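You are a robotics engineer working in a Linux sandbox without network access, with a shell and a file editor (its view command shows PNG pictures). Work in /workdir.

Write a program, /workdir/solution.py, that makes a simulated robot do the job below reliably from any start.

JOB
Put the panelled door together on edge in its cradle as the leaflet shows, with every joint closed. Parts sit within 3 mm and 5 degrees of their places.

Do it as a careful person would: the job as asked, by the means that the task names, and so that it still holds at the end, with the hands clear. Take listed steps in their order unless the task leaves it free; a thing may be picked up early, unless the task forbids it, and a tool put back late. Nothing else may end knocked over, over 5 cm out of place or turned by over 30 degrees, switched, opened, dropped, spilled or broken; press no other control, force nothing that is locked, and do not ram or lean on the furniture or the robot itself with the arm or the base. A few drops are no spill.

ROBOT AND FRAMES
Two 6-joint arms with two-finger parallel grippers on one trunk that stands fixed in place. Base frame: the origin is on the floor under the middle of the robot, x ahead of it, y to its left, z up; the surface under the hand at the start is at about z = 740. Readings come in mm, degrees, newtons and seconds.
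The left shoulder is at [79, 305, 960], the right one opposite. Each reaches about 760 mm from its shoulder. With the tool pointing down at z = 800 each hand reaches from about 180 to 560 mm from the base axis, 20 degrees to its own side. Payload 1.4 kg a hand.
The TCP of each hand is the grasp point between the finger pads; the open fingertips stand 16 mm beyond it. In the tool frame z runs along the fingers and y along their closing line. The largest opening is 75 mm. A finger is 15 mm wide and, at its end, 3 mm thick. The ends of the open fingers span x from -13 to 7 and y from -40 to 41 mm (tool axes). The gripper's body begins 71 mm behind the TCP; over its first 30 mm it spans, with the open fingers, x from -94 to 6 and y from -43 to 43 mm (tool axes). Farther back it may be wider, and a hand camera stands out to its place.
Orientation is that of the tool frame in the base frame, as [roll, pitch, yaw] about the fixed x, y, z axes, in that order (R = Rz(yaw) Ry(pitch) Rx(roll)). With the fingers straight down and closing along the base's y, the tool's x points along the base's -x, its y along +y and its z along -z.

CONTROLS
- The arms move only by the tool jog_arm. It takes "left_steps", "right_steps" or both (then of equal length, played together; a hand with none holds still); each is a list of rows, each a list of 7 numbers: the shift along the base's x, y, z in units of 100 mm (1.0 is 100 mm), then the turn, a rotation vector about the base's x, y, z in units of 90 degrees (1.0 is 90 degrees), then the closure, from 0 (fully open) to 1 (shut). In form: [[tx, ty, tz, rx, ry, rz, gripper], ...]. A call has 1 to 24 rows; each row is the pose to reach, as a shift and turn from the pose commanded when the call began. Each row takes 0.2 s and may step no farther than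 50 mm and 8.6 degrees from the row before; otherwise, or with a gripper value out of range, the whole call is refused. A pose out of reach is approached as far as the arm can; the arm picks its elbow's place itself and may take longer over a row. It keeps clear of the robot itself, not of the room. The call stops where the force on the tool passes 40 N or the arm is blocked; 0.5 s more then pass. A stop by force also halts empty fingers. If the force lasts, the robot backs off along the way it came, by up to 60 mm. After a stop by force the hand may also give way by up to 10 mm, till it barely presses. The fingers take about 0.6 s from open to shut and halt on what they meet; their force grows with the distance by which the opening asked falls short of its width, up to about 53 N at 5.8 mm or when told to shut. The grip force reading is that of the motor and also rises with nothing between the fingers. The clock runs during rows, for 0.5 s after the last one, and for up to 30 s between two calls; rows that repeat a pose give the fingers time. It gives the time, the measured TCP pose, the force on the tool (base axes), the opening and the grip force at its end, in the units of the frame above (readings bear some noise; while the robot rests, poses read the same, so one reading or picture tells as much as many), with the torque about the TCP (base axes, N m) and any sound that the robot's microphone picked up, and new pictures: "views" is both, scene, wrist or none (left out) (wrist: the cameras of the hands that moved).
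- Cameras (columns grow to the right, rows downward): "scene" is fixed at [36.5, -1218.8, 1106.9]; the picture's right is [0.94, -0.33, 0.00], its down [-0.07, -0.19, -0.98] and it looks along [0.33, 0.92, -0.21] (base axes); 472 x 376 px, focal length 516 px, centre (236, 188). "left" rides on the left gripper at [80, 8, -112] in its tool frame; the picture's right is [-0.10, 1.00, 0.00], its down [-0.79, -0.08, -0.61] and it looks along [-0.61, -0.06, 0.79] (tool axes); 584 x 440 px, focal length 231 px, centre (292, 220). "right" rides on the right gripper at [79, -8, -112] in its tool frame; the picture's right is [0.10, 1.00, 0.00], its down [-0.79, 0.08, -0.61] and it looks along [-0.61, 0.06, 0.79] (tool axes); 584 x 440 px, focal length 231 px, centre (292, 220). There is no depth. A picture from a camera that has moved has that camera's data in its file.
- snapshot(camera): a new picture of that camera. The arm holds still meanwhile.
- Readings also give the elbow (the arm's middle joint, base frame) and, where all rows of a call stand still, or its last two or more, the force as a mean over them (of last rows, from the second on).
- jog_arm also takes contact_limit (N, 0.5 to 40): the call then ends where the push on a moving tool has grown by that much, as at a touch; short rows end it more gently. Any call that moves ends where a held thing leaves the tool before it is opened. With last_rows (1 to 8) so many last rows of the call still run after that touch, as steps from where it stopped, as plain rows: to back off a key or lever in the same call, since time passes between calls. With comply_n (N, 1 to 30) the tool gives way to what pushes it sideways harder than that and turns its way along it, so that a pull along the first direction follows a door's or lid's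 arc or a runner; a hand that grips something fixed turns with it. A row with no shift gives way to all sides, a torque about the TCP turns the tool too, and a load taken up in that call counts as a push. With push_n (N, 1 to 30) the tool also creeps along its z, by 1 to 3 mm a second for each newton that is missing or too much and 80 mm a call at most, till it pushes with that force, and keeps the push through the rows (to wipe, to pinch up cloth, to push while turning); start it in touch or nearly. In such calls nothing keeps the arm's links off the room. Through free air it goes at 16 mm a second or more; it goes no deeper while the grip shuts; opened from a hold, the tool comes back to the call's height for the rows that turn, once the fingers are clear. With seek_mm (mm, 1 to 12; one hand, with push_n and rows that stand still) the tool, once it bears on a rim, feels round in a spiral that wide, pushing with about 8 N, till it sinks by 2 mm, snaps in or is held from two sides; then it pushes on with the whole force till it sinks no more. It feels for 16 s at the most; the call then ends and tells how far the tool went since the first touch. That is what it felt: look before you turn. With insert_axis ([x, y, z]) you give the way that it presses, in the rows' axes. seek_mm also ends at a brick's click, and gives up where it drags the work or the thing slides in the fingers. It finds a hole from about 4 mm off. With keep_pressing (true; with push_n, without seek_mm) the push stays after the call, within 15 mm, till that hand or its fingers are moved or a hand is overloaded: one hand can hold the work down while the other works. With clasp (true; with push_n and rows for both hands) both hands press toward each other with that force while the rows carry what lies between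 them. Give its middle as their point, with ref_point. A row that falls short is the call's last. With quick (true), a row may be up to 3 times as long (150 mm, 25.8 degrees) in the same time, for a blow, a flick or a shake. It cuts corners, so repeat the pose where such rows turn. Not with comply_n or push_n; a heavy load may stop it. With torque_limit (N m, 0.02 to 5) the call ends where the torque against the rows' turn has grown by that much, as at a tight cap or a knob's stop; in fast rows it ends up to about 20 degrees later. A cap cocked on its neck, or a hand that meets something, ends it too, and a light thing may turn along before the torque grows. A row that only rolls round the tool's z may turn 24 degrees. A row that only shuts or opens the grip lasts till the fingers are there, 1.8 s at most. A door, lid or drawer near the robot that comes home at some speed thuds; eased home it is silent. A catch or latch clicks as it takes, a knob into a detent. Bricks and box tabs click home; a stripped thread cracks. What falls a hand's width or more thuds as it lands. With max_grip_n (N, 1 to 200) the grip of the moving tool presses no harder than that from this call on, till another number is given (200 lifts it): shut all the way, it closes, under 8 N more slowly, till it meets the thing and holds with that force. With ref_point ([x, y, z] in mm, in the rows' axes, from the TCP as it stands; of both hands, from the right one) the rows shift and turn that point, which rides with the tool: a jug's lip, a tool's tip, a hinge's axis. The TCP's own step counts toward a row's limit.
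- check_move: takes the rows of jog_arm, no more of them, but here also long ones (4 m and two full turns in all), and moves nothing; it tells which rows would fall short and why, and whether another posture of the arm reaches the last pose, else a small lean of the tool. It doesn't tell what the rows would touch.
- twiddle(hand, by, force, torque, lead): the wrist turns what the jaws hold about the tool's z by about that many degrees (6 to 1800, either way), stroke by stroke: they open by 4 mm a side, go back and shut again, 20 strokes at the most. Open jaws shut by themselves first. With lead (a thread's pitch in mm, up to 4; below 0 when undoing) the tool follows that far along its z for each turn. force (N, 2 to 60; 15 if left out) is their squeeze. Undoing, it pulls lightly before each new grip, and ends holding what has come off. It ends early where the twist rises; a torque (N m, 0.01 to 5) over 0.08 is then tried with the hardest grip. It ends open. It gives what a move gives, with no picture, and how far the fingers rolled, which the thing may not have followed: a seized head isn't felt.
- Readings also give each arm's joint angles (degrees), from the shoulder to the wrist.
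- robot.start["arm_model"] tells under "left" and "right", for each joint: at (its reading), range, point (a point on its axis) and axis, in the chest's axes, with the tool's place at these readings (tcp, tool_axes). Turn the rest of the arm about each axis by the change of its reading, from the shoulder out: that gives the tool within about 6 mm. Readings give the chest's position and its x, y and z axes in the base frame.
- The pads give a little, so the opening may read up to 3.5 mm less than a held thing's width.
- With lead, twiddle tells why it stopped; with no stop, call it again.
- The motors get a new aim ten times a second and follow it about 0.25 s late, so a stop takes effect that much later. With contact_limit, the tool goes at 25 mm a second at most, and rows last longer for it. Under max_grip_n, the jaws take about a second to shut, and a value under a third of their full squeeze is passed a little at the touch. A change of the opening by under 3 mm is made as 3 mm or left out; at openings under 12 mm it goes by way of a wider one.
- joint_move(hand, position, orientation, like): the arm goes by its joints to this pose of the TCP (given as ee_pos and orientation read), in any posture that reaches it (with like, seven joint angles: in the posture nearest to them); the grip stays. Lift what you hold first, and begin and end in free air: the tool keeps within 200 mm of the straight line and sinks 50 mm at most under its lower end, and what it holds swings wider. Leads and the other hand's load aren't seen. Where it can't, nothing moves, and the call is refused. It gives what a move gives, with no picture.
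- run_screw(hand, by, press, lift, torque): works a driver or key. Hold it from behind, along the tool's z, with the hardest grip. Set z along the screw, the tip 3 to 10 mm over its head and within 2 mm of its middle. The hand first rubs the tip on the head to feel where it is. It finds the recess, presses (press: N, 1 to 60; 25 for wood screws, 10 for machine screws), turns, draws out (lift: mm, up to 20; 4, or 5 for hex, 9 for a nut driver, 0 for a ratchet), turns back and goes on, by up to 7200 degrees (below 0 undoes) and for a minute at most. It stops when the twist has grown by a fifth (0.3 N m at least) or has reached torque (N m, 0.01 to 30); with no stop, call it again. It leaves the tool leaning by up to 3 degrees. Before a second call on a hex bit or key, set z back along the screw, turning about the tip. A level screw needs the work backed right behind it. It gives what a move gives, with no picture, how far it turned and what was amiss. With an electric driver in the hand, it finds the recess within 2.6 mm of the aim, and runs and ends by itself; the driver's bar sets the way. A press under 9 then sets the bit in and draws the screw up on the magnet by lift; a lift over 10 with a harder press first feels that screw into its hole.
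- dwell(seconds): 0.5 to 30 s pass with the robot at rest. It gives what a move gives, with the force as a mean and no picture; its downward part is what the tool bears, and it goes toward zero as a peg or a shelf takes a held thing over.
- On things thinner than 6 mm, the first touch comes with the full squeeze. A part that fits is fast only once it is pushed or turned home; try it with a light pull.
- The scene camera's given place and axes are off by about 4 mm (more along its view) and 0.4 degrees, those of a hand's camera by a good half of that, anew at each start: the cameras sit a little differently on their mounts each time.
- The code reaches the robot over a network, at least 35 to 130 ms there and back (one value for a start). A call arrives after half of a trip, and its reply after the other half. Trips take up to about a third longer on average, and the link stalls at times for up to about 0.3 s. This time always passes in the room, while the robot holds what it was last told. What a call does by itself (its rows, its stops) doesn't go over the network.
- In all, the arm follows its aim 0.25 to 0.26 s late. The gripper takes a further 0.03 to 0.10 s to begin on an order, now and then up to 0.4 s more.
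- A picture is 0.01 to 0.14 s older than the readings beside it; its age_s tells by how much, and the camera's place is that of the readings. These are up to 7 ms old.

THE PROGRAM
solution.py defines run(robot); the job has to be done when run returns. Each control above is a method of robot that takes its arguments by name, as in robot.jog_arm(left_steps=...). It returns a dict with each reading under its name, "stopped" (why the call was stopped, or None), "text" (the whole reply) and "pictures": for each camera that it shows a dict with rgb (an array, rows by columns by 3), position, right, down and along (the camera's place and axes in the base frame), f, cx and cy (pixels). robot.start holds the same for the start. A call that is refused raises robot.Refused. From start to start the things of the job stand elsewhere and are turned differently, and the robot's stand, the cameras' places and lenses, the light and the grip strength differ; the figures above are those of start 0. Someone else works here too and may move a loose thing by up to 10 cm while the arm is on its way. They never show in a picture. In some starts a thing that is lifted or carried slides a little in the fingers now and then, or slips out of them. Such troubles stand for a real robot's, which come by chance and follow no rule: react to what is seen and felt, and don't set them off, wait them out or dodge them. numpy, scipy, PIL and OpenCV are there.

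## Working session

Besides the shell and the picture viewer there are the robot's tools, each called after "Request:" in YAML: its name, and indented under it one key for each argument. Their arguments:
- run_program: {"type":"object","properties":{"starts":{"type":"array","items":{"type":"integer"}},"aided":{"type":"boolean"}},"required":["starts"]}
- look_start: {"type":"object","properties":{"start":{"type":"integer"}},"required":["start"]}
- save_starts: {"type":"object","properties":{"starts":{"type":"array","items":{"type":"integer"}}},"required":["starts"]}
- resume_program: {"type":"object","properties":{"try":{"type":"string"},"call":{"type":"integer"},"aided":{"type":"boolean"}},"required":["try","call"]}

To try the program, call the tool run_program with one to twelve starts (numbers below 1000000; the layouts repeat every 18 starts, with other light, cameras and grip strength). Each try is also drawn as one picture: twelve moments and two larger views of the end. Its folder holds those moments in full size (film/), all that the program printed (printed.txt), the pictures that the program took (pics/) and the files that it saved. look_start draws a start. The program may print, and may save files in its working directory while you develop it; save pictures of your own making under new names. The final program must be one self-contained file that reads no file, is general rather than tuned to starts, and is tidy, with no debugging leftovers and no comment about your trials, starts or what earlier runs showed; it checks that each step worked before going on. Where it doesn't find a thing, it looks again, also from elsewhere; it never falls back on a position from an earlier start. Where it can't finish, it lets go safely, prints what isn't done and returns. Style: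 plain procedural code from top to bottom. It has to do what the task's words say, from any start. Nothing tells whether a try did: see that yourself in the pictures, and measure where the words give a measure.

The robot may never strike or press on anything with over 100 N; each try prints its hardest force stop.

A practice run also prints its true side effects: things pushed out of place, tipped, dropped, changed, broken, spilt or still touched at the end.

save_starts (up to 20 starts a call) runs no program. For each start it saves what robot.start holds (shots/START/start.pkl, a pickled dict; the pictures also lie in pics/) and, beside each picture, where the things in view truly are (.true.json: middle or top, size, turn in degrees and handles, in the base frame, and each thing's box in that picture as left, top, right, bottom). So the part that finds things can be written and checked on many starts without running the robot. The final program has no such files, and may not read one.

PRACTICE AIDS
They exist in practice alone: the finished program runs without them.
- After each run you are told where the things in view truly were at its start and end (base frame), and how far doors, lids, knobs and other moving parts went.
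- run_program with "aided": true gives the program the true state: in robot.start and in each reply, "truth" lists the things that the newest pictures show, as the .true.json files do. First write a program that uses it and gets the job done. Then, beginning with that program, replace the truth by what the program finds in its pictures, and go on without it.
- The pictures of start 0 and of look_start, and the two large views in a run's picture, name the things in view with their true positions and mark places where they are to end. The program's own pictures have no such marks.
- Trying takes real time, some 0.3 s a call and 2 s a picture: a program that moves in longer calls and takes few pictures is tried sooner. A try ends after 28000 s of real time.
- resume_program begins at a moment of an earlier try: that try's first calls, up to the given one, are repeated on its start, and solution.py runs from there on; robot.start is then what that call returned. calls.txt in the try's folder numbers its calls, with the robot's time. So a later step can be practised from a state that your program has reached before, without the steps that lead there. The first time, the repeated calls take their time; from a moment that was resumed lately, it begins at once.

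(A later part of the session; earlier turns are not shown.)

```bash
cd /workdir; cat src/d_move.py src/f_grasp.py
```

```text
# ---------------------------------------------------------------- keeping clear of things, and moving

FIXTURES = blocks([(100, 1100, -1100, 1100, 600, TABLE), STAND, (-45, 45, -45, 45, 865, 1700)]
                  + [(15, 105, s * 255, s * 345, 865, 1000) for s in BOTH])
JOINT_WEIGHT = np.array([1.0, 1.0, 0.8, 0.6, 0.5, 0.3])
UNREACHED = "can't reach there"


class Trouble(Exception):
    """A step that didn't work out."""


class NoWay(Trouble):
    """A place that a hand can't get to."""


@cache
def hand_balls(width):
    """Balls (x, y, z, radius) that make up a gripper with this opening."""
    balls = [(x, y, -76, 15) for x in (-80, -55, -30, -6) for y in (-30, 0, 30)]
    balls += [(-44, 0, -105, 42), (-44, 0, -135, 36), (-44, 0, -166, 48), (88, 0, -123, 24), (50, 0, -123, 10)]
    for z in np.linspace(14, -68, 8):
        far = np.interp(z, (-58, 14), (-91, -11))
        for x in np.linspace(far, 5, int((5 - far) / 15) + 2):
            balls += [(x, s * (width / 2 + y), z, 2) for s in BOTH for y in (2, np.interp(z, (-58, 14), (25, 3)))]
    return np.array(balls, float)


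def part_balls(name, T):
    model = MODELS[KINDS[name]]
    sizes = np.ceil((model["high"][0] - model["low"][0]) / 14).astype(int) + 1
    grid = np.meshgrid(*map(np.linspace, model["low"][0], model["high"][0], np.where(sizes > 3, sizes, 2)))
    tips = np.vstack([model["low"], model["high"]])
    points = apply(T, np.vstack([np.stack(grid, -1).reshape(-1, 3), tips]))
    return np.c_[points, np.zeros(len(points))]


def as_boxes(bodies):
    frames = np.concatenate([inv(T @ pose(None, (m["low"] + m["high"]) / 2)) for m, T in bodies])
    return frames.astype(np.float32), np.concatenate([(m["high"] - m["low"]) / 2 for m, _ in bodies]).astype(np.float32)


def obstacles(S, hand=None, skip=None, extra=()):
    """Boxes to keep clear of: the room, the things, and with a wide berth a hand's fellow and further arm bodies."""
    names = [name for name in S.things if name != skip and S.things[name].hand in (None, OTHER.get(hand))]
    arms = [({"low": model["low"] - 28, "high": model["high"] + 28}, T)
            for model, T in list(extra) + (arm_bodies(S, OTHER[hand]) if hand else [])]
    beyond = blocks([(100, 1100, S.left_end, 1200, 600, TABLE + 115)] + [(220, 1100, -1100, 1100, 600, TABLE + 160)] * ("holder" not in S.things))
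    return as_boxes([(FIXTURES, pose()), (beyond, pose())] + [(MODELS[KINDS[name]], where(S, name)) for name in names] + arms)


def box_distances(boxes, points):
    frames, halves = boxes
    local = (points.astype(np.float32) @ frames[:, :3, :3].reshape(-1, 3).T).reshape(points.shape[:-1] + (-1, 3))
    out = np.abs(local + frames[:, :3, 3]) - halves
    x, y, z = np.moveaxis(np.maximum(out, 0), -1, 0)
    return np.sqrt(x * x + y * y + z * z) + np.minimum(np.maximum(np.maximum(out[..., 0], out[..., 1]), out[..., 2]), 0)


def gap(balls, T, boxes):
    return (box_distances(boxes, apply(T, balls[:, :3])).min(-1) - balls[:, 3]).min(-1)


def clearance(S, hand, Q, balls, boxes):
    """How near the arm, with these balls on its tool, comes to the boxes in each posture."""
    points, axes, T = chain(hand, bent(S, hand, np.atleast_2d(Q)))
    upper, fore = (points[:, k, None] + np.linspace(0, 1, 5)[:, None] * (points[:, k + 1] - points[:, k])[:, None] for k in (1, 2))
    hand_points = apply(T, balls[:, :3])
    motor = points[:, 4:5] + SIDE[hand] * np.array([[42], [72]]) * axes[:, 4:5]
    centres = apply(foot_pose(S, hand)[0], np.concatenate([hand_points, upper[:, 2:4], fore, motor], 1))
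    radii = np.r_[balls[:, 3], 40, 40, 55, 45, 45, 45, 52, 42, 49]
    near = box_distances(boxes, centres[:, np.r_[0:len(balls):7, -9:0]]).min((0, 1)) < 170
    near[0] = True
    own = np.linalg.norm(hand_points[:, :, None] - upper[:, None], axis=-1).min(-1) - balls[:, 3] - 40
    return np.minimum((box_distances((boxes[0][near], boxes[1][near]), centres).min(-1) - radii).min(-1), own.min(-1))


def carried_balls(S, hand):
    arm = S.arms[hand]
    if arm.holds is None:
        return hand_balls(round(arm.width))
    return np.vstack([hand_balls(round(arm.width)), part_balls(arm.holds, inv(hand_pose(S, hand)) @ where(S, arm.holds))])


def steps_between(hand, a, b, shift, turn):
    """Postures on the joints' straight way from a to b, which move the tool by no more than shift and turn each."""
    T = fk(hand, np.linspace(a, b, 13))
    step = max(np.linalg.norm(np.diff(T[:, :3, 3], axis=0), axis=1).max() / shift,
               np.linalg.norm(turn_of(T[1:] @ inv(T[:-1])), axis=1).max() / turn)
    return np.linspace(a, b, int(12 * step) + 2)[1:]


def way_out(S, hand, q):
    """Postures on the roomiest straight way from a narrow place to free air."""
    balls, boxes, T = carried_balls(S, hand), obstacles(S, hand), fk(hand, bent(S, hand, q))
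    ways = []
    for direction in np.stack(np.meshgrid((-1, -0.3, 0, 0.3, 1), (-1, -0.3, 0, 0.3, 1), (0.01, 1)), -1).reshape(-1, 3):
        Q = solve(S, hand, shifted(T, np.arange(0, 200, 8)[:, None] * direction / np.linalg.norm(direction)))
        rooms = np.where(leeway(Q) > 0, clearance(S, hand, Q, balls, boxes), -99)
        ways += [(rooms[:n].min() + min(rooms[n - 1], 28) / 5 - n / 50, [q, *Q[1:n]]) for n in range(1, len(Q))]
    return max(ways, key=lambda way: way[0])[1]


def route(S, hand, start, goal, margin):
    """Postures that lead from the start to the goal through free air, if there are any."""
    balls, boxes = carried_balls(S, hand), obstacles(S, hand)
    ends = np.array([start, goal])
    room = clearance(S, hand, ends, balls, boxes)

    def free(a, b):
        Q = steps_between(hand, a, b, 16, 4)
        away = np.linalg.norm((Q[:, None] - ends) * JOINT_WEIGHT, axis=-1)
        return np.all(clearance(S, hand, Q, balls, boxes) > np.minimum(room - 2 + margin ** 2 / 480 * away, margin).min(1))

    if free(start, goal):
        return [goal]
    rng = np.random.default_rng(margin)
    moves = [(-back, 0, up) for back in (0, 60, 120) for up in (0, 40, 90, 150, 220)][1:]
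    lifted = [solve(S, hand, shifted(T, np.array(moves))) for T in fk(hand, bent(S, hand, ends))]
    spread = start + rng.random((240, 1)) * (goal - start) + rng.normal(size=(240, 6)) * 22 * rng.random((240, 1)) ** 0.5
    nodes = np.vstack(lifted + [spread])
    nodes = nodes[leeway(nodes) > 3]
    nodes = np.vstack([ends, nodes[np.concatenate([clearance(S, hand, Q, balls, boxes) for Q in np.array_split(nodes, 8)]) > margin + 4]])
    cost = np.linalg.norm((nodes[:, None] - nodes) * JOINT_WEIGHT, axis=-1) ** 1.1 + 8
    checked = set()
    for _ in range(250):
        length, after = dijkstra(cost, indices=1, return_predecessors=True)
        if length[0] > 1e5:
            break
        path = [0]
        while path[-1] != 1:
            path.append(after[path[-1]])
        blocked = next(((a, b) for a, b in zip(path, path[1:])
                        if (a, b) not in checked and not (free(nodes[a], nodes[b]) and not checked.add((a, b)))), None)
        if blocked is None:
            return list(nodes[path[1:]])
        cost[blocked] = cost[blocked[::-1]] = 1e6
    return []


def lose(S, name):
    """Notes that a part has fallen to somewhere below."""
    define(S, name, pose(None, (*where(S, name)[:2, 3], TABLE - 200)), 1.0)
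    S.missing = S.missing | {name}


def notice_drop(S):
    """Gives a part up for lost if the fingers that held it have shut."""
    for hand, arm in S.arms.items():
        name = arm.holds
        if name and arm.width < GRIP_WIDTH[KINDS[name]] - 8:
            arm.holds = None
            lose(S, name)
            raise Trouble(f"the {name} has slipped out of the {hand} hand")


def send(S, hand, aims):
    """Plays joint aims as rows of tool poses, unless one is out of reach. Tells why the hand stopped, if it did."""
    arm = S.arms[hand]
    aims = np.clip(aims, Q_LOW + 0.3, Q_HIGH - 0.3)
    Q = np.vstack([steps_between(hand, a, b, 45, 7.8) for a, b in zip([arm.aim, *aims], aims)])
    for some in np.array_split(Q, (len(Q) + 23) // 24):
        A, T = fk(hand, arm.aim), fk(hand, some)
        rows = np.c_[(T[:, :3, 3] - A[:3, 3]) / 100, turn_of(T @ inv(A)) / 90, np.full(len(T), arm.closure)]
        steps = {hand + "_steps": rows.tolist()}
        if np.abs(rows[:, :6]).max() > 1e-4 and "would fall short" in S.robot.check_move(**steps)["text"]:
            return UNREACHED
        reply = S.robot.jog_arm(**steps)
        arm.aim = some[-1]
        take_readings(S, reply)
        for each in S.arms.values() if reply["stopped"] else [arm] * ("out of reach" in reply["text"]):
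            each.aim, each.adrift = each.q, True
        notice_drop(S)
        if "leant on" in reply["text"]:
            raise Trouble(f"the {hand} arm has touched something")
        if reply["stopped"]:
            return "was stopped"
    return None


def lead(S, hand, Q):
    """Aims that carry the joints through these postures against their friction."""
    arm = S.arms[hand]
    last, aims = arm.q, []
    friction = arm.friction * np.interp(np.abs(Q - arm.q).max(0), (1, 3), (0.75, 1))
    for q in Q:
        moves = np.abs(q - last) > 0.1
        arm.side, last = np.where(moves, np.sign(q - last), arm.side), np.where(moves, q, last)
        aims.append(q + arm.sag + arm.side * friction)
    return np.array(aims)


def move(S, hand, Q):
    """Goes through postures in free air, and learns how far the joints stay behind."""
    arm = S.arms[hand]
    far = np.abs(Q[-1] - arm.q) > 2
    stopped = send(S, hand, lead(S, hand, np.array([*Q, Q[-1], Q[-1]])))
    if stopped:
        raise (NoWay if stopped == UNREACHED else Trouble)(f"the {hand} hand {stopped}")
    behind = np.clip(Q[-1] - arm.q, -1.5, 1.5)
    arm.sag = np.clip(arm.sag + np.where(far, 0.6, 0.35) * behind, -2.5, 2.5)
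    arm.friction = np.clip(arm.friction + 0.12 * far * arm.side * behind, 0.7 * FRICTION, 1.4 * FRICTION)


def travel(S, hand, goal):
    """Takes a free way to a posture."""
    if leeway(goal) <= 0:
        raise NoWay(f"the {hand} hand {UNREACHED}")
    Q, out, back = [S.arms[hand].q], [], []
    way = route(S, hand, Q[0], goal, 24)
    if not way:
        out, back = way_out(S, hand, Q[0]), way_out(S, hand, goal)[::-1]
        way = route(S, hand, out[-1], back[0], 24) or route(S, hand, out[-1], back[0], 12)
    if not way:
        raise NoWay(f"there is no free way for the {hand} hand")
    for q in out[1:] + way + back[1:]:
        Q += [*steps_between(hand, Q[-1], q, 32, 6.5), q]
    move(S, hand, Q[1:])


def postures(S, hand, poses):
    """Readings for these true tool poses, exact near the present one and never at full stretch."""
    Q = solve(S, hand, np.array([hand_pose(S, hand), *poses]))
    Q = ik(hand, fk(hand, Q[1:] + S.arms[hand].q - Q[0]), 510)
    if leeway(Q).min() < -5:
        raise NoWay(f"the {hand} hand {UNREACHED}")
    return Q


def line(A, B, step):
    """Poses on the straight way from A to B, about step mm apart."""
    length = np.linalg.norm(B[:3, 3] - A[:3, 3]) + 3 * np.linalg.norm(turn_of(B @ inv(A)))
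    return [between(A, B, s) for s in np.linspace(0, 1, int(length / step) + 2)[1:]]


def glide(S, hand, T, step=8.0):
    move(S, hand, postures(S, hand, line(hand_pose(S, hand), T, step)))


def settle(S, hand, T, within=1.2, point=(0, 0, 0)):
    """Glides to a pose, and corrects till a point of the tool's frame is near to its place."""
    for k in range(5):
        now = hand_pose(S, hand)
        if np.linalg.norm(apply(now, point) - apply(T, point)) < within + k / 2 and np.linalg.norm(turn_of(now @ inv(T))) < 1 + k / 4:
            return
        glide(S, hand, T)
    if np.linalg.norm(apply(hand_pose(S, hand), point) - apply(T, point)) > 7:
        raise Trouble(f"something is in the way of the {hand} hand")


def set_fingers(S, hand, opening):
    arm = S.arms[hand]
    arm.closure = float(np.clip(1 - opening / 75, 0, 1))
    return send(S, hand, [arm.aim] * 3)


# ---------------------------------------------------------------- choosing grasps

FLIPS = [pose(rot(180 * axis)) for axis in (0 * EZ, EZ, EY, EX)]
SAME_LOOK = {"bottom stile": FLIPS[:2], "top stile": FLIPS[:2], "rail": FLIPS[::2], "muntin": FLIPS, "panel": FLIPS}
DEPTH = {"bottom stile": 22, "top stile": 18, "rail": 18, "muntin": 18, "panel": 144}
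LEAN = {"bottom stile": 16}
HANDOVER_COST = 3.0
SEATS = {"bottom stile": pose(None, (0, 0, 30)), "first rail": pose(None, (0, 122, 117)),
         "second rail": FLIPS[1] @ pose(None, (0, 122, 117)), "muntin": pose(None, (0, 0, 117)),
         "first panel": pose(None, (0, 60, 117)), "second panel": pose(None, (0, -60, 117)),
         "top stile": pose(None, (0, 0, 204))}


def seat(S, name):
    return where(S, "cradle") @ SEATS[name]


def foot_of(name):
    """The middle of a part's lower end."""
    return MODELS[KINDS[name]]["low"].min(0) * EZ


def backed(T, distance):
    return T @ pose(None, (0, 0, -distance))


def withdrawn(kind, T):
    """Where a hand goes that has let go of a part in the door."""
    return backed(T, 28) if kind in ("rail", "muntin") else shifted(backed(T, 15), 30 * EZ)


@cache
def grasp_list(kind):
    """Tool poses in a part's frame, and how little each is liked."""
    if kind == "panel":
        found = [(tool((0, y, z), yaw, tilt), abs(y) / 40 + abs(52 - z) / 30 + abs(tilt - 20) / 80)
                 for yaw in (90, -90) for tilt in range(-90, 101, 5) for y in range(-40, 41, 10) for z in (66, 52, 36, 15)]
    elif kind in ("rail", "muntin"):
        found = [(pose(rot(yaw * EZ)) @ tool((7 - np.dot((11, 16), rot(tilt * EZ)[:2, 0]), 0, z), 0, tilt),
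                  abs(z + 15) / 30 + abs(tilt - 68) / 20)
                 for yaw in (0, 180) for tilt in range(45, 101, 5) for z in range(-45, 58, 14)]
    else:
        found = [(tool((0, y, z), yaw, tilt), abs(y) / 25 + abs(tilt) / 25 + z / 20)
                 for yaw in (90, -90) for tilt in range(-30, 81, 5) for y in range(-108, 109, 18) for z in (3, 10)]
    G, dislike = np.array([G for G, _ in found]), np.array([cost for _, cost in found])
    fits = gap(hand_balls(GRIP_WIDTH[kind] + 12), G, as_boxes([(MODELS[kind], pose())])) > 3
    return G[fits], dislike[fits]


def awkward(S, hand, T):
    """A cost for each run of tool poses that grows near the joints' limits and the stand; infinite beyond the limits."""
    Q = solve(S, hand, T)
    room, apart = leeway(Q).min(-1), gap(hand_balls(0)[:15], fk(hand, Q), as_boxes([(blocks([STAND]), pose())])).min(-1)
    return np.where(room > 2, np.maximum(18 - room, 0) ** 2 / 50 + np.maximum(20 - apart, 0) / 2, np.inf)


def clumsy(S, hand, T):
    """A cost for each tool pose that grows as the arm nears a singular posture, where it follows badly."""
    J = jacobian(hand, solve(S, hand, T), T[:, :3, 3]) * np.repeat((0.0573, 0.1), 3)[:, None]
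    return (np.maximum(0.032 - np.linalg.svd(J, compute_uv=False)[:, -1], 0) / 0.01) ** 2


def crowded(T, boxes):
    """An infinite cost for each tool pose where the gripper's bulk has no room."""
    balls = hand_balls(0)
    return np.where(gap(balls[balls[:, 3] > 5], T, boxes) > 2, 0, np.inf) if len(T) else 0


def shunned(S, name, hand, T):
    """A cost for each tool pose that is like one where this hand has failed with this part."""
    return sum(3 * np.exp(-np.linalg.norm(turn_of(T @ inv(failed)), axis=-1) / 18 - np.linalg.norm((T - failed)[..., :3, 3], axis=-1) / 80)
               for part, failer, failed in S.failures if (part, failer) == (name, hand))


def pick_poses(T):
    return np.stack([T, backed(T, 22), backed(T, 45), shifted(T, 30 * EZ)], -3)


def all_grasps(kind):
    """The grasps under each flip of the part, and how little each is liked."""
    G, dislike = grasp_list(kind)
    return np.concatenate([flip @ G for flip in SAME_LOOK[kind]]), np.tile(dislike, len(SAME_LOOK[kind]))


def takings(S, name, hand, poses, opening):
    """The cost of each tool pose for picking a part up, and a test of whether the hand has room for it."""
    poses, boxes = pick_poses(poses), obstacles(S)

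    @cache
    def has_room(k):
        return np.all(clearance(S, hand, solve(S, hand, poses[k, :3]), hand_balls(opening), boxes) > (0.5, 3, 6))

    cost = awkward(S, hand, poses) + shunned(S, name, hand, poses[:, 0])
    cost[np.isfinite(cost)] += crowded(poses[np.isfinite(cost), 0], boxes)
    return cost, has_room


def puttings(S, name, hand, G):
    """The cost of each grasp at the part's seat, and how far over the seat each has to let go (None: no room at all)."""
    kind, goal = KINDS[name], seat(S, name)
    boxes, balls = obstacles(S, skip=name), hand_balls(GRIP_WIDTH[kind] + 10)
    ups = np.linspace(0, DEPTH[kind], 13 if kind == "panel" else 3)
    highest = ups[5] if kind == "panel" else 0

    @cache
    def height(k):
        T = shifted(goal @ G[k], ups[:, None] * EZ)
        Q = solve(S, hand, np.array([*T, *withdrawn(kind, T)]))
        going, leaving = ((leeway(Q) > 2) & (clearance(S, hand, Q, balls, boxes) > 5)).reshape(2, -1)
        return next((up for n, up in enumerate(ups) if up <= highest and going[n:].all() and leaving[n]), None)

    entry = turned(shifted(goal, (DEPTH[kind] + 10) * EZ), -LEAN.get(kind, 0) * EY, apply(goal, foot_of(name)) + DEPTH[kind] * EZ)
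    poses = np.stack([shifted(goal, highest * EZ) @ G, shifted(goal, (DEPTH[kind] + 6) * EZ) @ G, shifted(entry, 18 * EZ) @ G], 1)
    cost = awkward(S, hand, poses) + shunned(S, name, hand, goal @ G)
    some = np.isfinite(cost)
    cost[some] += clumsy(S, hand, poses[some, 1]) + crowded(poses[some, 0], boxes)
    return cost, height


def cheapest(cost, test, count):
    """Indices of the lowest costs that pass the test."""
    order = (np.unravel_index(k, cost.shape) for k in np.argsort(cost, None)[:min(500, np.isfinite(cost).sum())])
    return list(islice((index for index in order if test(*index)), count))


def stage(cost, hand, grasp, flip=pose(), height=0.0, place=None, then=None):
    """A hand's hold on a part. Either the part is passed on at a place, or it is flipped and let go at a height."""
    return SimpleNamespace(cost=cost, hand=hand, grasp=grasp, flip=flip, height=height, place=place, then=then)


@cache
def meeting_places():
    points = np.random.default_rng(0).uniform((230, -120, 950), (470, 120, 1270), (5000, 3))
    return pose(Rot.random(len(points), random_state=0).as_matrix(), points)


def passes(S, name, gives, gets, count):
    """The best ways to pass a part on, from one of the first holds to one of the second."""
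    if not gives or not gets:
        return []
    giver, getter, places, opening = gives[0].hand, gets[0].hand, meeting_places(), GRIP_WIDTH[KINDS[name]] + 18
    gives = gives[::len(gives) // 60 + 1]

    def strained(hold):
        room = np.minimum(*(leeway(ik(hold.hand, places @ backed(hold.grasp, distance))) for distance in (0, 60)))
        cost = hold.cost + shunned(S, name, hold.hand, places @ hold.grasp)
        return cost + np.where(room > 9, np.maximum(32 - room, 0) ** 2 / 250, np.inf)

    giving = np.array([strained(give) + (places[:, 2, 3] - 950) / 300 for give in gives])
    getting = np.array([strained(get) for get in gets])
    balls, boxes = hand_balls(opening), obstacles(S, skip=name)
    apart = np.array([gap(balls, np.array([get.grasp for get in gets]), as_boxes([(gripper_body(opening), give.grasp)]))
                      for give in gives])
    place = np.array([(costs + getting).argmin(1) for costs in giving])
    cost = np.take_along_axis(giving, place, 1) + getting[np.arange(len(gets)), place]
    cost += HANDOVER_COST + np.where(apart > 6, np.maximum(22 - apart, 0) / 8, np.inf)

    def has_space(i, j):
        Q, R = (solve(S, hold.hand, np.array([backed(places[place[i, j]] @ hold.grasp, d) for d in (0, 30, 60)]))
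                for hold in (gives[i], gets[j]))
        return (min(leeway(Q).min(), leeway(R).min()) > 5
                and clearance(S, giver, Q, np.vstack([balls, part_balls(name, inv(gives[i].grasp))]), boxes).min() > 30
                and clearance(S, getter, R, balls, boxes).min() > 30
                and clearance(S, getter, R, balls, as_boxes(arm_bodies(S, giver, Q[0])[1:])).min() > 30
                and clearance(S, giver, Q, balls, as_boxes(arm_bodies(S, getter, R[0])[1:])).min() > 30)

    cost[cost > cost.min(1, keepdims=True) + (np.inf if count == 1 else 1e-6)] = np.inf
    return [stage(cost[i, j], giver, gives[i].grasp, place=places[place[i, j]], then=gets[j])
            for i, j in cheapest(cost, has_space, count)]


def plan_part(S, name):
    """The first hold of the best way to bring a part to its seat, in one hand or passed on once or twice."""
    kind, holder = KINDS[name], S.things[name].hand
    flips = SAME_LOOK[kind]
    G, dislike = grasp_list(kind)
    first, first_dislike = (grip_of(S, name)[None], np.zeros(1)) if holder else all_grasps(kind)
    plans, takes, puts = [], {}, {}
    for hand in HANDS:
        put_cost, height = puttings(S, name, hand, G)
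        puts[hand] = sorted((stage(put_cost[k] + dislike[k] + height(k) / 25, hand, flip @ G[k], flip, height(k))
                             for k, in cheapest(put_cost + dislike, lambda k: height(k) is not None, 60) for flip in flips),
                            key=lambda put: put.cost)[:100]
        if holder:
            takes[hand] = [stage(0.0, hand, first[0])] * (hand == holder)
            put_cost, height = puttings(S, name, hand, inv(np.array(flips)) @ first[0])
            plans += [stage(put_cost[k] + height(k) / 25, hand, first[0], flips[k], height(k))
                      for k, in cheapest(put_cost, lambda k: hand == holder and height(k) is not None, 4)]
            continue
        take_cost, has_room = takings(S, name, hand, where(S, name) @ first, GRIP_WIDTH[kind] + 18)
        takes[hand] = [stage(take_cost[k] + first_dislike[k] / 4, hand, first[k]) for k, in cheapest(take_cost, has_room, 120)]
        cost = (take_cost + first_dislike).reshape(len(flips), -1) + put_cost
        plans += [stage(cost[f, k] + height(k) / 25, hand, flips[f] @ G[k], flips[f], height(k))
                  for f, k in cheapest(cost, lambda f, k: height(k) is not None and has_room(f * len(G) + k), 12)]
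    if min((plan.cost for plan in plans), default=np.inf) > HANDOVER_COST + 1:
        plans += [plan for hand in HANDS for plan in passes(S, name, takes[hand], puts[OTHER[hand]], 1)]
    if not plans:
        for hand in HANDS:
            middle = [stage(cost / 4, OTHER[hand], grasp) for grasp, cost in zip(*all_grasps(kind))]
            middle = [middle[k] for k in np.random.default_rng(0).permutation(len(middle))[:240]]
            onward = [plan for k in range(0, 240, 48) for plan in passes(S, name, middle[k:k + 48], puts[hand] if takes[hand] else [], 12)]
            plans += passes(S, name, takes[hand], onward, 1)
    return min(plans, key=lambda plan: plan.cost, default=None)
```

```bash
cd /workdir; cat src/e_find.py
```

```text
# ---------------------------------------------------------------- finding things, and following them

CELL = 3.0
GRID = np.stack(np.meshgrid(np.arange(120, 840, CELL), np.arange(-600, 760, CELL), [TABLE]), -1)[:, :, 0]
POOR_FIT = {"cradle": 0.4, "bottom stile": 0.36, "top stile": 0.36, "rail": 0.28, "muntin": 0.28, "panel": 0.22,
            "holder": 0.3, "leaflet": 0.15}
SHAPES = {  # stuff, height, width, length, yaws, least score, least quality, the things that have this footprint
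    "cradle": ("wood", 12, 80, 340, range(-24, 25, 4), 0.45, 0.56, ("cradle",)),
    "stile": ("wood", 35, 20, 280, range(0, 180, 3), 0.62, 0.58, STILES),
    "holder": ("wood", 24, 96, 130, range(-90, 90, 6), 0.6, 0.5, ("holder",)),
    "stick": ("wood", 19, 34, 172, range(0, 180, 5), 0.65, 0.33, STICKS),
    "leaflet": ("paper", 40, 40, 420, range(-28, 29, 4), 0.45, 0.4, ("leaflet",)),
}
SURVEY = ((245, 430, 12, 5), (310, 330, 0, 30), (340, 130, -10, 42), (260, 150, -10, 6))


def blank_view(S, hand):
    arm = S.arms[hand]
    return {**arm.lens, "hand": hand, "mask": gripper_mask(hand, arm.width, arm.lens["shape"])}


def take_view(S, hand):
    """A new picture, with the arm's posture at that moment."""
    picture = S.robot.snapshot(camera=hand)["pictures"][hand]
    note_posture(S, hand, ik(hand, camera_pose(picture) @ inv(S.arms[hand].mount)))
    rgb = np.asarray(picture["rgb"], np.float32)
    return {**blank_view(S, hand), "rgb": rgb, "light": (rgb / 255) ** GAMMA}


def stuff_maps(S, view):
    """How much each pixel looks like wood and like paper, judged against the green table top."""
    rgb = cv2.GaussianBlur(view["rgb"], (0, 0), 0.6)
    redness = (rgb[..., 0] - rgb[..., 1]) / (rgb.sum(-1) + 30)
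    X = apply(inv(camera_state(S, view)[0]), GRID[40:-40:3, 35:-40:3])
    values, seen = sample(view, np.dstack([redness, rgb]), X)
    values = values[seen] if seen.sum() > 30 else np.dstack([redness, rgb]).reshape(-1, 4)
    red, _, _, blue = np.median(values[values[:, 0] <= np.percentile(values[:, 0], 55)], 0)
    wood = np.clip((redness - red) / max(-red, 0.03) / 0.35 - 1.6, 0, 1)
    paper = np.clip(rgb[..., 2] / blue / 0.25 - 5, 0, 1) * np.clip((rgb[..., 2] / (rgb[..., 0] + 1) - 0.66) / 0.08, 0, 1)
    paper = cv2.morphologyEx(paper * wood, cv2.MORPH_CLOSE, np.ones((9, 9), np.uint8))
    return {"wood": wood.astype(np.float32), "paper": paper.astype(np.float32)}


def footprints(S, view, stuff, height):
    """For each cell of the table, whether that stuff shows over it both low and high; a half where it is hidden."""
    if stuff not in view:
        view.update(stuff_maps(S, view))
    C = camera_state(S, view)[0]
    X = apply(inv(C), GRID + np.multiply.outer((1, height), EZ)[:, None, None])
    values, seen = sample(view, view[stuff], X)
    seen &= (GRID[..., 0] - STAND[1]) * (C[2, 3] - STAND[5]) > (STAND[1] - C[0, 3]) * (STAND[5] - TABLE)
    cells = np.where(seen & (np.abs(X[..., :2]).max(-1) < 1.5 * X[..., 2]), values, np.float32(0.5)).min(0)
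    for name in [name for name, thing in S.things.items() if not thing.hand and name not in S.missing | {"leaflet"}]:
        model = MODELS[KINDS[name]]
        corners = np.stack(np.meshgrid(*zip(model["low"][0] - 3, model["high"][0] + 3)), -1).reshape(-1, 3)
        outline = (apply(where(S, name), corners) - GRID[0, 0])[:, :2] / CELL
        cv2.fillConvexPoly(cells, cv2.convexHull(np.round(outline).astype(np.int32)), 0)
    return cells


def rectangles(cells, width, length, yaws, shaded):
    """Poses on the table, best first, where a rectangle (width along x) is filled and its margins are free.

    With shaded, one long side may be filled too, since the thing hides the table there."""
    w, h = round(width / CELL), round(length / CELL)
    middle, found = np.array(cells.shape[1::-1]) / 2, []
    for yaw in yaws:
        R = rot(yaw * EZ)[:2, :2]
        size = (np.abs(R.T) @ middle * 2).astype(int) + (w, h)
        sums = cv2.integral(cv2.warpAffine(cells, np.c_[R, middle - R @ size / 2], tuple(size.tolist()), borderValue=0.5,
                                           flags=cv2.INTER_LINEAR | cv2.WARP_INVERSE_MAP), sdepth=cv2.CV_32F)

        def mean(x0, x1, y0, y1):
            a, b, c, d = (sums[y + 5:y - h - 6, x + 5:x - w - 6] for y in (y0, y1) for x in (x0, x1))
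            return (a + d - b - c) / ((x1 - x0) * (y1 - y0))

        sides, ends = (mean(-5, -1, 0, h), mean(w + 1, w + 5, 0, h)), (mean(0, w, -5, -1), mean(0, w, h + 1, h + 5))
        score = mean(0, w, 0, h) - (np.minimum(*sides) * 0.7 if shaded else sum(sides) * 0.45) - 0.35 * sum(ends)
        peaks = np.argwhere((score > 0.42) & (score == cv2.dilate(score, np.ones((9, 9), np.uint8))))[:20]
        found += [(score[i, j], yaw, GRID[0, 0, :2] + CELL * (middle + R @ ((j + 4.5 + w / 2, i + 4.5 + h / 2) - size / 2)))
                  for i, j in peaks]
    kept = []
    for score, yaw, place in sorted(found, key=lambda f: -f[0]):
        if all(np.any(np.abs(apply(inv(T), (*place, TABLE))[:2]) > (width / 2 + 10, length / 2)) for _, T in kept):
            kept.append((score, pose(rot(yaw * EZ), (*place, TABLE))))
    return kept[:4]


def groove_shade(S, view, name, face):
    """How much darker the middle line of a part's narrow face is than its flanks; NaN if the view doesn't tell."""
    model, C = MODELS[KINDS[name]], camera_state(S, view)[0]
    half, T = model["high"][0], inv(C) @ where(S, name)
    along = np.cross(EX, face)
    X = apply(T, face * half + np.linspace(-0.9, 0.9, 30)[:, None] * along * half + np.array([0, -6.6, 6.6])[:, None, None] * EX)
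    values, seen = sample(view, view["light"], X)
    uv = project(view, X)
    step = uv[0, -1] - uv[0, 0]
    apart = np.abs((uv[1] - uv[2]) @ (step[1], -step[0])) / np.linalg.norm(step)
    clear = cast(scene_from(S, view, C), X[0] / X[0, :, 2:])[0] > X[0, :, 2] - 1
    use = seen.all(0) & clear & (apart > 3.2)
    if use.sum() < 8:
        return np.nan
    shade = np.log(values[:, use].sum(-1) + 0.01)
    return np.median(np.minimum(shade[1], shade[2]) - shade[0])


def guess(S, view, places):
    """Fits things that a view shows near these poses. Gives the quality of the fit, and the state with them in it."""
    trial = fork(S)
    trial.things = {name: thing for name, thing in S.things.items() if name not in S.missing}
    (first, T), *others = places.items()
    C, rows = camera_state(S, view)
    centre, ray = pose(None, T[:3, 3]), T[:3, 3] - C[:3, 3]
    rows = adjoint(inv(centre)) @ rows
    rows[:3] -= np.outer(ray / ray[2], rows[2])
    rows[3:5] = 0
    define(trial, first, T, (5, 5, 0.15, 0.1, 0.1, 3), adjoint(centre) @ rows)
    for name, T in others:
        define(trial, name, T, (0.7, 0.7, 0.2, 0.4, 0.4, 0.4), thing_state(trial, first)[1])
    trial.x, trial.P, seen = fit(trial, view, list(places), 20)
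    count = sum(n for n, _ in seen.values())
    return sum(n * quality for n, quality in seen.values()) / (count + 6), trial


def layouts(S, shape, name, T):
    """Poses of the things that make a footprint at T, turned as little as may be from how they were."""
    rest = {"stile": pose(None, 18 * EZ), "leaflet": pose(rot(30 * EY), -20 * EX),
            "stick": pose(rot(90 * EX) @ rot(90 * EZ), 10 * EZ)}.get(shape, pose())
    if name in S.things and (T @ rest)[:3, 1] @ where(S, name)[:3, 1] < 0:
        T = T @ pose(rot(180 * EZ))
    standing = {panel: T @ slot for panel, slot in SLOTS.items() if panel in S.in_holder}
    return {name: T @ rest, **(standing if shape == "holder" else {})}


def discover(S, view):
    """Searches a picture for the things that are missing. Doubtful finds are kept as hints."""
    for shape, (stuff, height, width, length, yaws, least_score, least_quality, names) in SHAPES.items():
        if not S.missing & set(names):
            continue
        for score, T in rectangles(footprints(S, view, stuff, height), width, length, yaws, shape in ("holder", "leaflet")):
            wanted = {KINDS[name]: name for name in names[::-1] if name in S.missing}
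            found = [(*guess(S, view, layouts(S, shape, name, T)), name) for name in wanted.values()]
            for quality, trial, name in sorted(found, key=lambda f: -f[0]):
                upright = name not in STILES or (groove_shade(trial, view, name, EZ) - 0.25) * (1 if name == STILES[0] else -1) > 0
                if upright and score > least_score - S.lenience and quality > least_quality - S.lenience / 2:
                    S.things, S.x, S.P = {**S.things, **trial.things}, trial.x, trial.P
                    S.missing, S.unsure = S.missing - set(trial.things), S.unsure | ({name} & set(STICKS))
                    S.left_end = max(S.left_end, corners(S, name)[:, 1].max() + 80 * (name != "leaflet"))
                    break
                if quality > least_quality - 0.1:
                    S.hints.append((score + quality - least_quality, set(names), corners(trial, name)))


def refit(S, view, name, moves, sigma):
    """Tries a thing at other places, moved in its own axes, and keeps one that fits the picture clearly better."""
    least = max(view["seen"].get(name, (0, 0))[1], POOR_FIT[KINDS[name]] + 0.06) + 0.06
    found = []
    for M in moves:
        trial = fork(S)
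        trial.things[name] = SimpleNamespace(T=S.things[name].T @ M, hand=S.things[name].hand)
        loosen(trial, name, sigma, where(trial, name))
        trial.x, trial.P, seen = fit(trial, view, [name], 20)
        count, quality = seen.get(name, (0, 0))
        found.append((count * (quality - least), (count, quality), trial))
    gain, seen, trial = max(found, key=lambda f: f[0])
    if gain > 2:
        S.things, S.x, S.P, view["seen"][name] = trial.things, trial.x, trial.P, seen
        view["lost"].pop(name, None)


def check_grip(S, view, name):
    """Finds a held part anew if it has slid in the fingers. A panel doesn't show that edge on, or deep in its grooves."""
    G, eye = grip_of(S, name), (inv(where(S, name)) @ camera_state(S, view)[0])[:3, 3]
    if name in PANELS and (abs(eye[0]) < 0.4 * np.linalg.norm(eye) or np.all(np.abs(offset(S, name, foot_of(name))) < (6, 8, 100))):
        return
    closing, along = np.abs(G[:3, 1]).round(), EY if name in STILES else EZ
    shifts = [s * along for s in (-24, -12, 0, 12, 24)] + [s * np.cross(closing, along) for s in (-10, 10)]
    turns = [turned(pose(), angle * closing, G[:3, 3]) for angle in (-25, -16, -8, 8, 16, 25)]
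    refit(S, view, name, [*pose(None, np.array(shifts)), *turns], np.r_[4 - 3.8 * closing, 0.3 + 3 * closing])


def stand_panels(S):
    """Takes the panels to stand in their slots, where they may lean a little."""
    for panel in sorted(S.in_holder - S.missing):
        T, rows = thing_state(S, "holder")
        define(S, panel, T @ SLOTS[panel], (0.3, 0.5, 0.2, 0.1, 0.9, 0.2), rows, frame=T @ shifted(SLOTS[panel], -70 * EZ))


def follow(S, view):
    """Fits the known things to a view, but for those that aren't where they should be. Tells how well that went."""
    view["seen"], view["lost"] = {}, {}
    for _ in range(3):
        names = [name for name in S.things if name not in {*S.missing, *view["lost"], "leaflet"}]
        x, P, seen = fit(S, view, names) if names else (S.x, S.P, {})
        lost = {name: count for name, (count, quality) in seen.items() if count > 14 and quality < POOR_FIT[KINDS[name]]}
        view["lost"].update(lost)
        if not lost:
            S.x, S.P, view["seen"] = x, P, seen
            break
    return sum(count * (quality - 0.2) for count, quality in view["seen"].values())


def look(S, hand):
    """Takes a picture, fits the known things to it and searches it for the missing ones.

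    The view tells how well each thing was seen, and which were not where they should be."""
    view = take_view(S, hand)
    for name, thing in S.things.items():
        if thing.hand:
            loosen(S, name, (0.4, 0.05, 0.4, 0.15, 0.5, 0.15), hand_pose(S, thing.hand))
        elif name != "cradle" and name not in S.done:
            loosen(S, name, (0.15, 0.15, 0.03, 0.02, 0.02, 0.05))
    stand_panels(S)
    trial, anew = fork(S), dict(view)
    merit = follow(S, view)
    if "cradle" in view["lost"] or len(view["lost"]) > 1:
        trial.P[ARM_AT[hand], ARM_AT[hand]] += (0.3 * ARM_SIGMA) ** 2
        if follow(trial, anew) > 1.2 * merit + 15 and len(anew["lost"]) < len(view["lost"]):
            S.x, S.P, view = trial.x, trial.P, anew
    if not S.done and ("cradle" in view["lost"] or view["seen"].get("cradle", (0, 1))[1] < 0.75):
        refit(S, view, "cradle", pose(None, np.outer((-28, -14, -6, 6, 14, 28), EY)), (1, 3, 0.1, 0.1, 0.1, 0.4))
    for name in {arm.holds for arm in S.arms.values()} - {None}:
        if name in view["lost"] or view["seen"].get(name, (0, 1))[1] < POOR_FIT[KINDS[name]] + 0.25:
            check_grip(S, view, name)
    for name in STILES + STICKS + ("holder",):
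        if view["lost"].get(name, 0) > 30 and name not in S.done and not S.things[name].hand:
            S.missing = S.missing | {name} | (S.in_holder if name == "holder" else set())
    discover(S, view)
    stand_panels(S)
    return view


def park(S, hand):
    """Takes a hand aside, if there is a way. After a stop its commanded pose is only roughly known, and is set anew there."""
    arm, q = S.arms[hand], solve(S, hand, tool((235, SIDE[hand] * 490, 1020), SIDE[hand] * 48, 15))
    with suppress(NoWay):
        if np.abs(q - arm.q).max() > 5:
            travel(S, hand, q)
        if arm.adrift:
            T = fk(hand, arm.aim)
            angles = Rot.from_matrix(T[:3, :3]).as_euler("xyz", degrees=True)
            take_readings(S, S.robot.joint_move(hand=hand, position=T[:3, 3].tolist(), orientation=angles.tolist()))
            arm.adrift = False


def park_both(S):
    for hand in ("left", "right", "left"):
        park(S, hand)


def viewpoints(S, hand, points, near, far, faces=None, avoid=()):
    """Postures from which the hand's camera sees these points, best first, with their costs."""
    arm, rng, n = S.arms[hand], np.random.default_rng(S.looks), 12000
    S.looks += 1
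    R = Rot.from_euler("ZYZ", rng.uniform((-130, 75, -100), (130, 180, 100), (n, 3)), degrees=True).as_matrix()
    ray = np.c_[rng.uniform((-0.7, -0.75), (0.7, -0.2), (n, 2)), np.ones(n)]
    distance, centre = rng.uniform(near, far, n), points.mean(0)
    T = pose(R, centre - (R @ apply(arm.mount, ray * (distance / np.linalg.norm(ray, axis=1))[:, None])[..., None])[..., 0])
    Q = solve(S, hand, T)
    good = (leeway(Q) > 7) & (T[:, 2, 3] > TABLE + 50)
    if not good.any():
        return []
    Q, C, distance = Q[good], T[good] @ arm.mount, distance[good]
    view = blank_view(S, hand)
    X = apply(inv(C), points)
    seen = sample(view, np.zeros(view["mask"].shape, np.float32), X)[1] & (np.abs(X[..., :2]).max(-1) < X[..., 2])
    toward = (C[:, :3, 3] - centre) / distance[:, None]
    cost = distance / 70 + np.linalg.norm((Q - arm.q) * JOINT_WEIGHT, axis=1) / 70
    if faces is not None:
        cost += 8 * (1 - (toward @ faces.T).max(1))
    boxes, balls, found = obstacles(S, hand, extra=avoid), carried_balls(S, hand), []
    order = np.argsort(cost + 8 * (1 - seen.mean(1)))
    order = order[clearance(S, hand, Q[order], balls[balls[:, 3] > 20], boxes) > 24][:300]
    rooms = ((k, clearance(S, hand, Q[k], balls, boxes)[0]) for k in order)
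    for k, room in islice(((k, room) for k, room in rooms if room > 24), 50):
        clear = cast(scene_from(S, view, C[k]), X[k] / X[k, :, 2:])[0] > X[k, :, 2] - 4
        found.append((cost[k] + 8 * (1 - np.mean(seen[k] & clear)) + max(45 - room, 0) / 25, hand, Q[k]))
    return sorted(found, key=lambda f: f[0])


def go_look(S, hands, points, near, far, faces=None, avoid=()):
    """Looks at the points with the hand that sees them best."""
    options = sorted((option for hand in hands for option in viewpoints(S, hand, points, near, far, faces, avoid)),
                     key=lambda option: option[0])
    for _, hand, q in options[:4]:
        try:
            travel(S, hand, q)
        except NoWay:
            continue
        return look(S, hand)
    raise NoWay("there is no place to look from")


def corners(S, name):
    model = MODELS[KINDS[name]]
    return apply(where(S, name), np.stack(np.meshgrid(*zip(model["low"][0], model["high"][0])), -1).reshape(-1, 3))


def follow_hints(S):
    """Takes a closer look at what may have been missing things."""
    visited = []
    for _, names, points in sorted(S.hints, key=lambda hint: -hint[0]):
        taken = visited + [where(S, name)[:3, 3] for name in S.things if name not in S.missing]
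        if S.missing & names and len(visited) < 6 and all(np.linalg.norm(points.mean(0) - p) > 50 for p in taken):
            visited.append(points.mean(0))
            with suppress(NoWay):
                go_look(S, HANDS, points, 240, 400, EZ[None])
    S.hints = []


def survey(S):
    """Looks over the table with both hands till all things are found, each time from elsewhere and less strictly."""
    for S.lenience, shift in ((0, 0), (0.05, 70), (0.1, -30)):
        park_both(S)
        shift += 7 * len(S.failures) % 25
        for hand in HANDS:
            for x, y, yaw, tilt in SURVEY:
                T = tool((x + shift / 2, SIDE[hand] * (y + shift), 1015), SIDE[hand] * (yaw + shift / 4), tilt + abs(shift) / 8)
                with suppress(NoWay):
                    travel(S, hand, solve(S, hand, T))
                    look(S, hand)
            park(S, hand)
        follow_hints(S)
        if not S.missing:
            break
    S.missing, S.lenience = S.missing - {"leaflet"}, 0
    if S.missing:
        raise Trouble("I can't find the " + " and the ".join(sorted(S.missing)))


def find_missing(S):
    """Looks for the things that are missing, first around their last places."""
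    for near in (200, 280, 340):
        for name in sorted(S.missing & set(S.things) - set(PANELS)):
            if name in S.missing:
                around = np.array([(x, y, 0) for x in (-70, 70) for y in (-70, 70)])
                points = (corners(S, name)[:, None] + around).reshape(-1, 3)
                with suppress(NoWay):
                    go_look(S, HANDS, np.maximum(points, (0, -np.inf, TABLE)), near, near + 120, EZ[None])
        follow_hints(S)
    if S.missing:
        survey(S)


def inspect(S, name):
    """Looks at a lying stick from the side to find its groove. Tells how much more it looks like a muntin than a rail."""
    for attempt in range(5):
        find_missing(S)
        side = where(S, name)[:3, 1]
        view = go_look(S, HANDS, corners(S, name), 150, 260, 0.7 * np.array([EZ + side, EZ - side]))
        if name in view["lost"]:
            continue
        T, rows = thing_state(S, name)
        if (camera_state(S, view)[0][:3, 3] - T[:3, 3]) @ T[:3, 1] > 0:
            T = T @ FLIPS[1]
        bare = SimpleNamespace(**{**vars(S), "missing": set(STICKS)})
        (as_muntin, _), (as_rail, trial), (as_rails_back, _) = (
            guess(bare, view, {kind: T @ FLIPS[k]}) for kind, k in (("muntin", 0), (RAILS[0], 0), (RAILS[0], 1)))
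        shade = groove_shade(trial, view, RAILS[0], -EY)
        if max(as_muntin, as_rail, as_rails_back) > 0.42 - attempt / 25 and np.isfinite(shade):
            define(S, name, T @ FLIPS[int(shade < 0.2)], (1, 1, 0, 0, 0, 0.3), rows)
            return as_muntin - max(as_rail, as_rails_back) + min(shade, 0.2)
    raise Trouble(f"I can't make out the {name}")


def swap(S, a, b):
    """Exchanges the names of two things."""
    order = np.arange(STATES)
    order[THING_AT[a]], order[THING_AT[b]] = THING_AT[b], THING_AT[a]
    S.x, S.P, S.things[a], S.things[b] = S.x[order], S.P[np.ix_(order, order)], S.things[b], S.things[a]
    S.missing = {{a: b, b: a}.get(name, name) for name in S.missing}


def sort_sticks(S):
    """Finds what is missing. Of the sticks that are newly found, tells the muntin from the rails and how these lie."""
    find_missing(S)
    for _ in range(4):
        names, likeness = sorted(S.unsure), {}
        for name in names * (names != ["muntin"]):
            likeness[name] = inspect(S, name)
        if "muntin" in likeness:
            swap(S, max(likeness, key=likeness.get), "muntin")
        S.unsure = S.unsure - set(names)
        find_missing(S)
```

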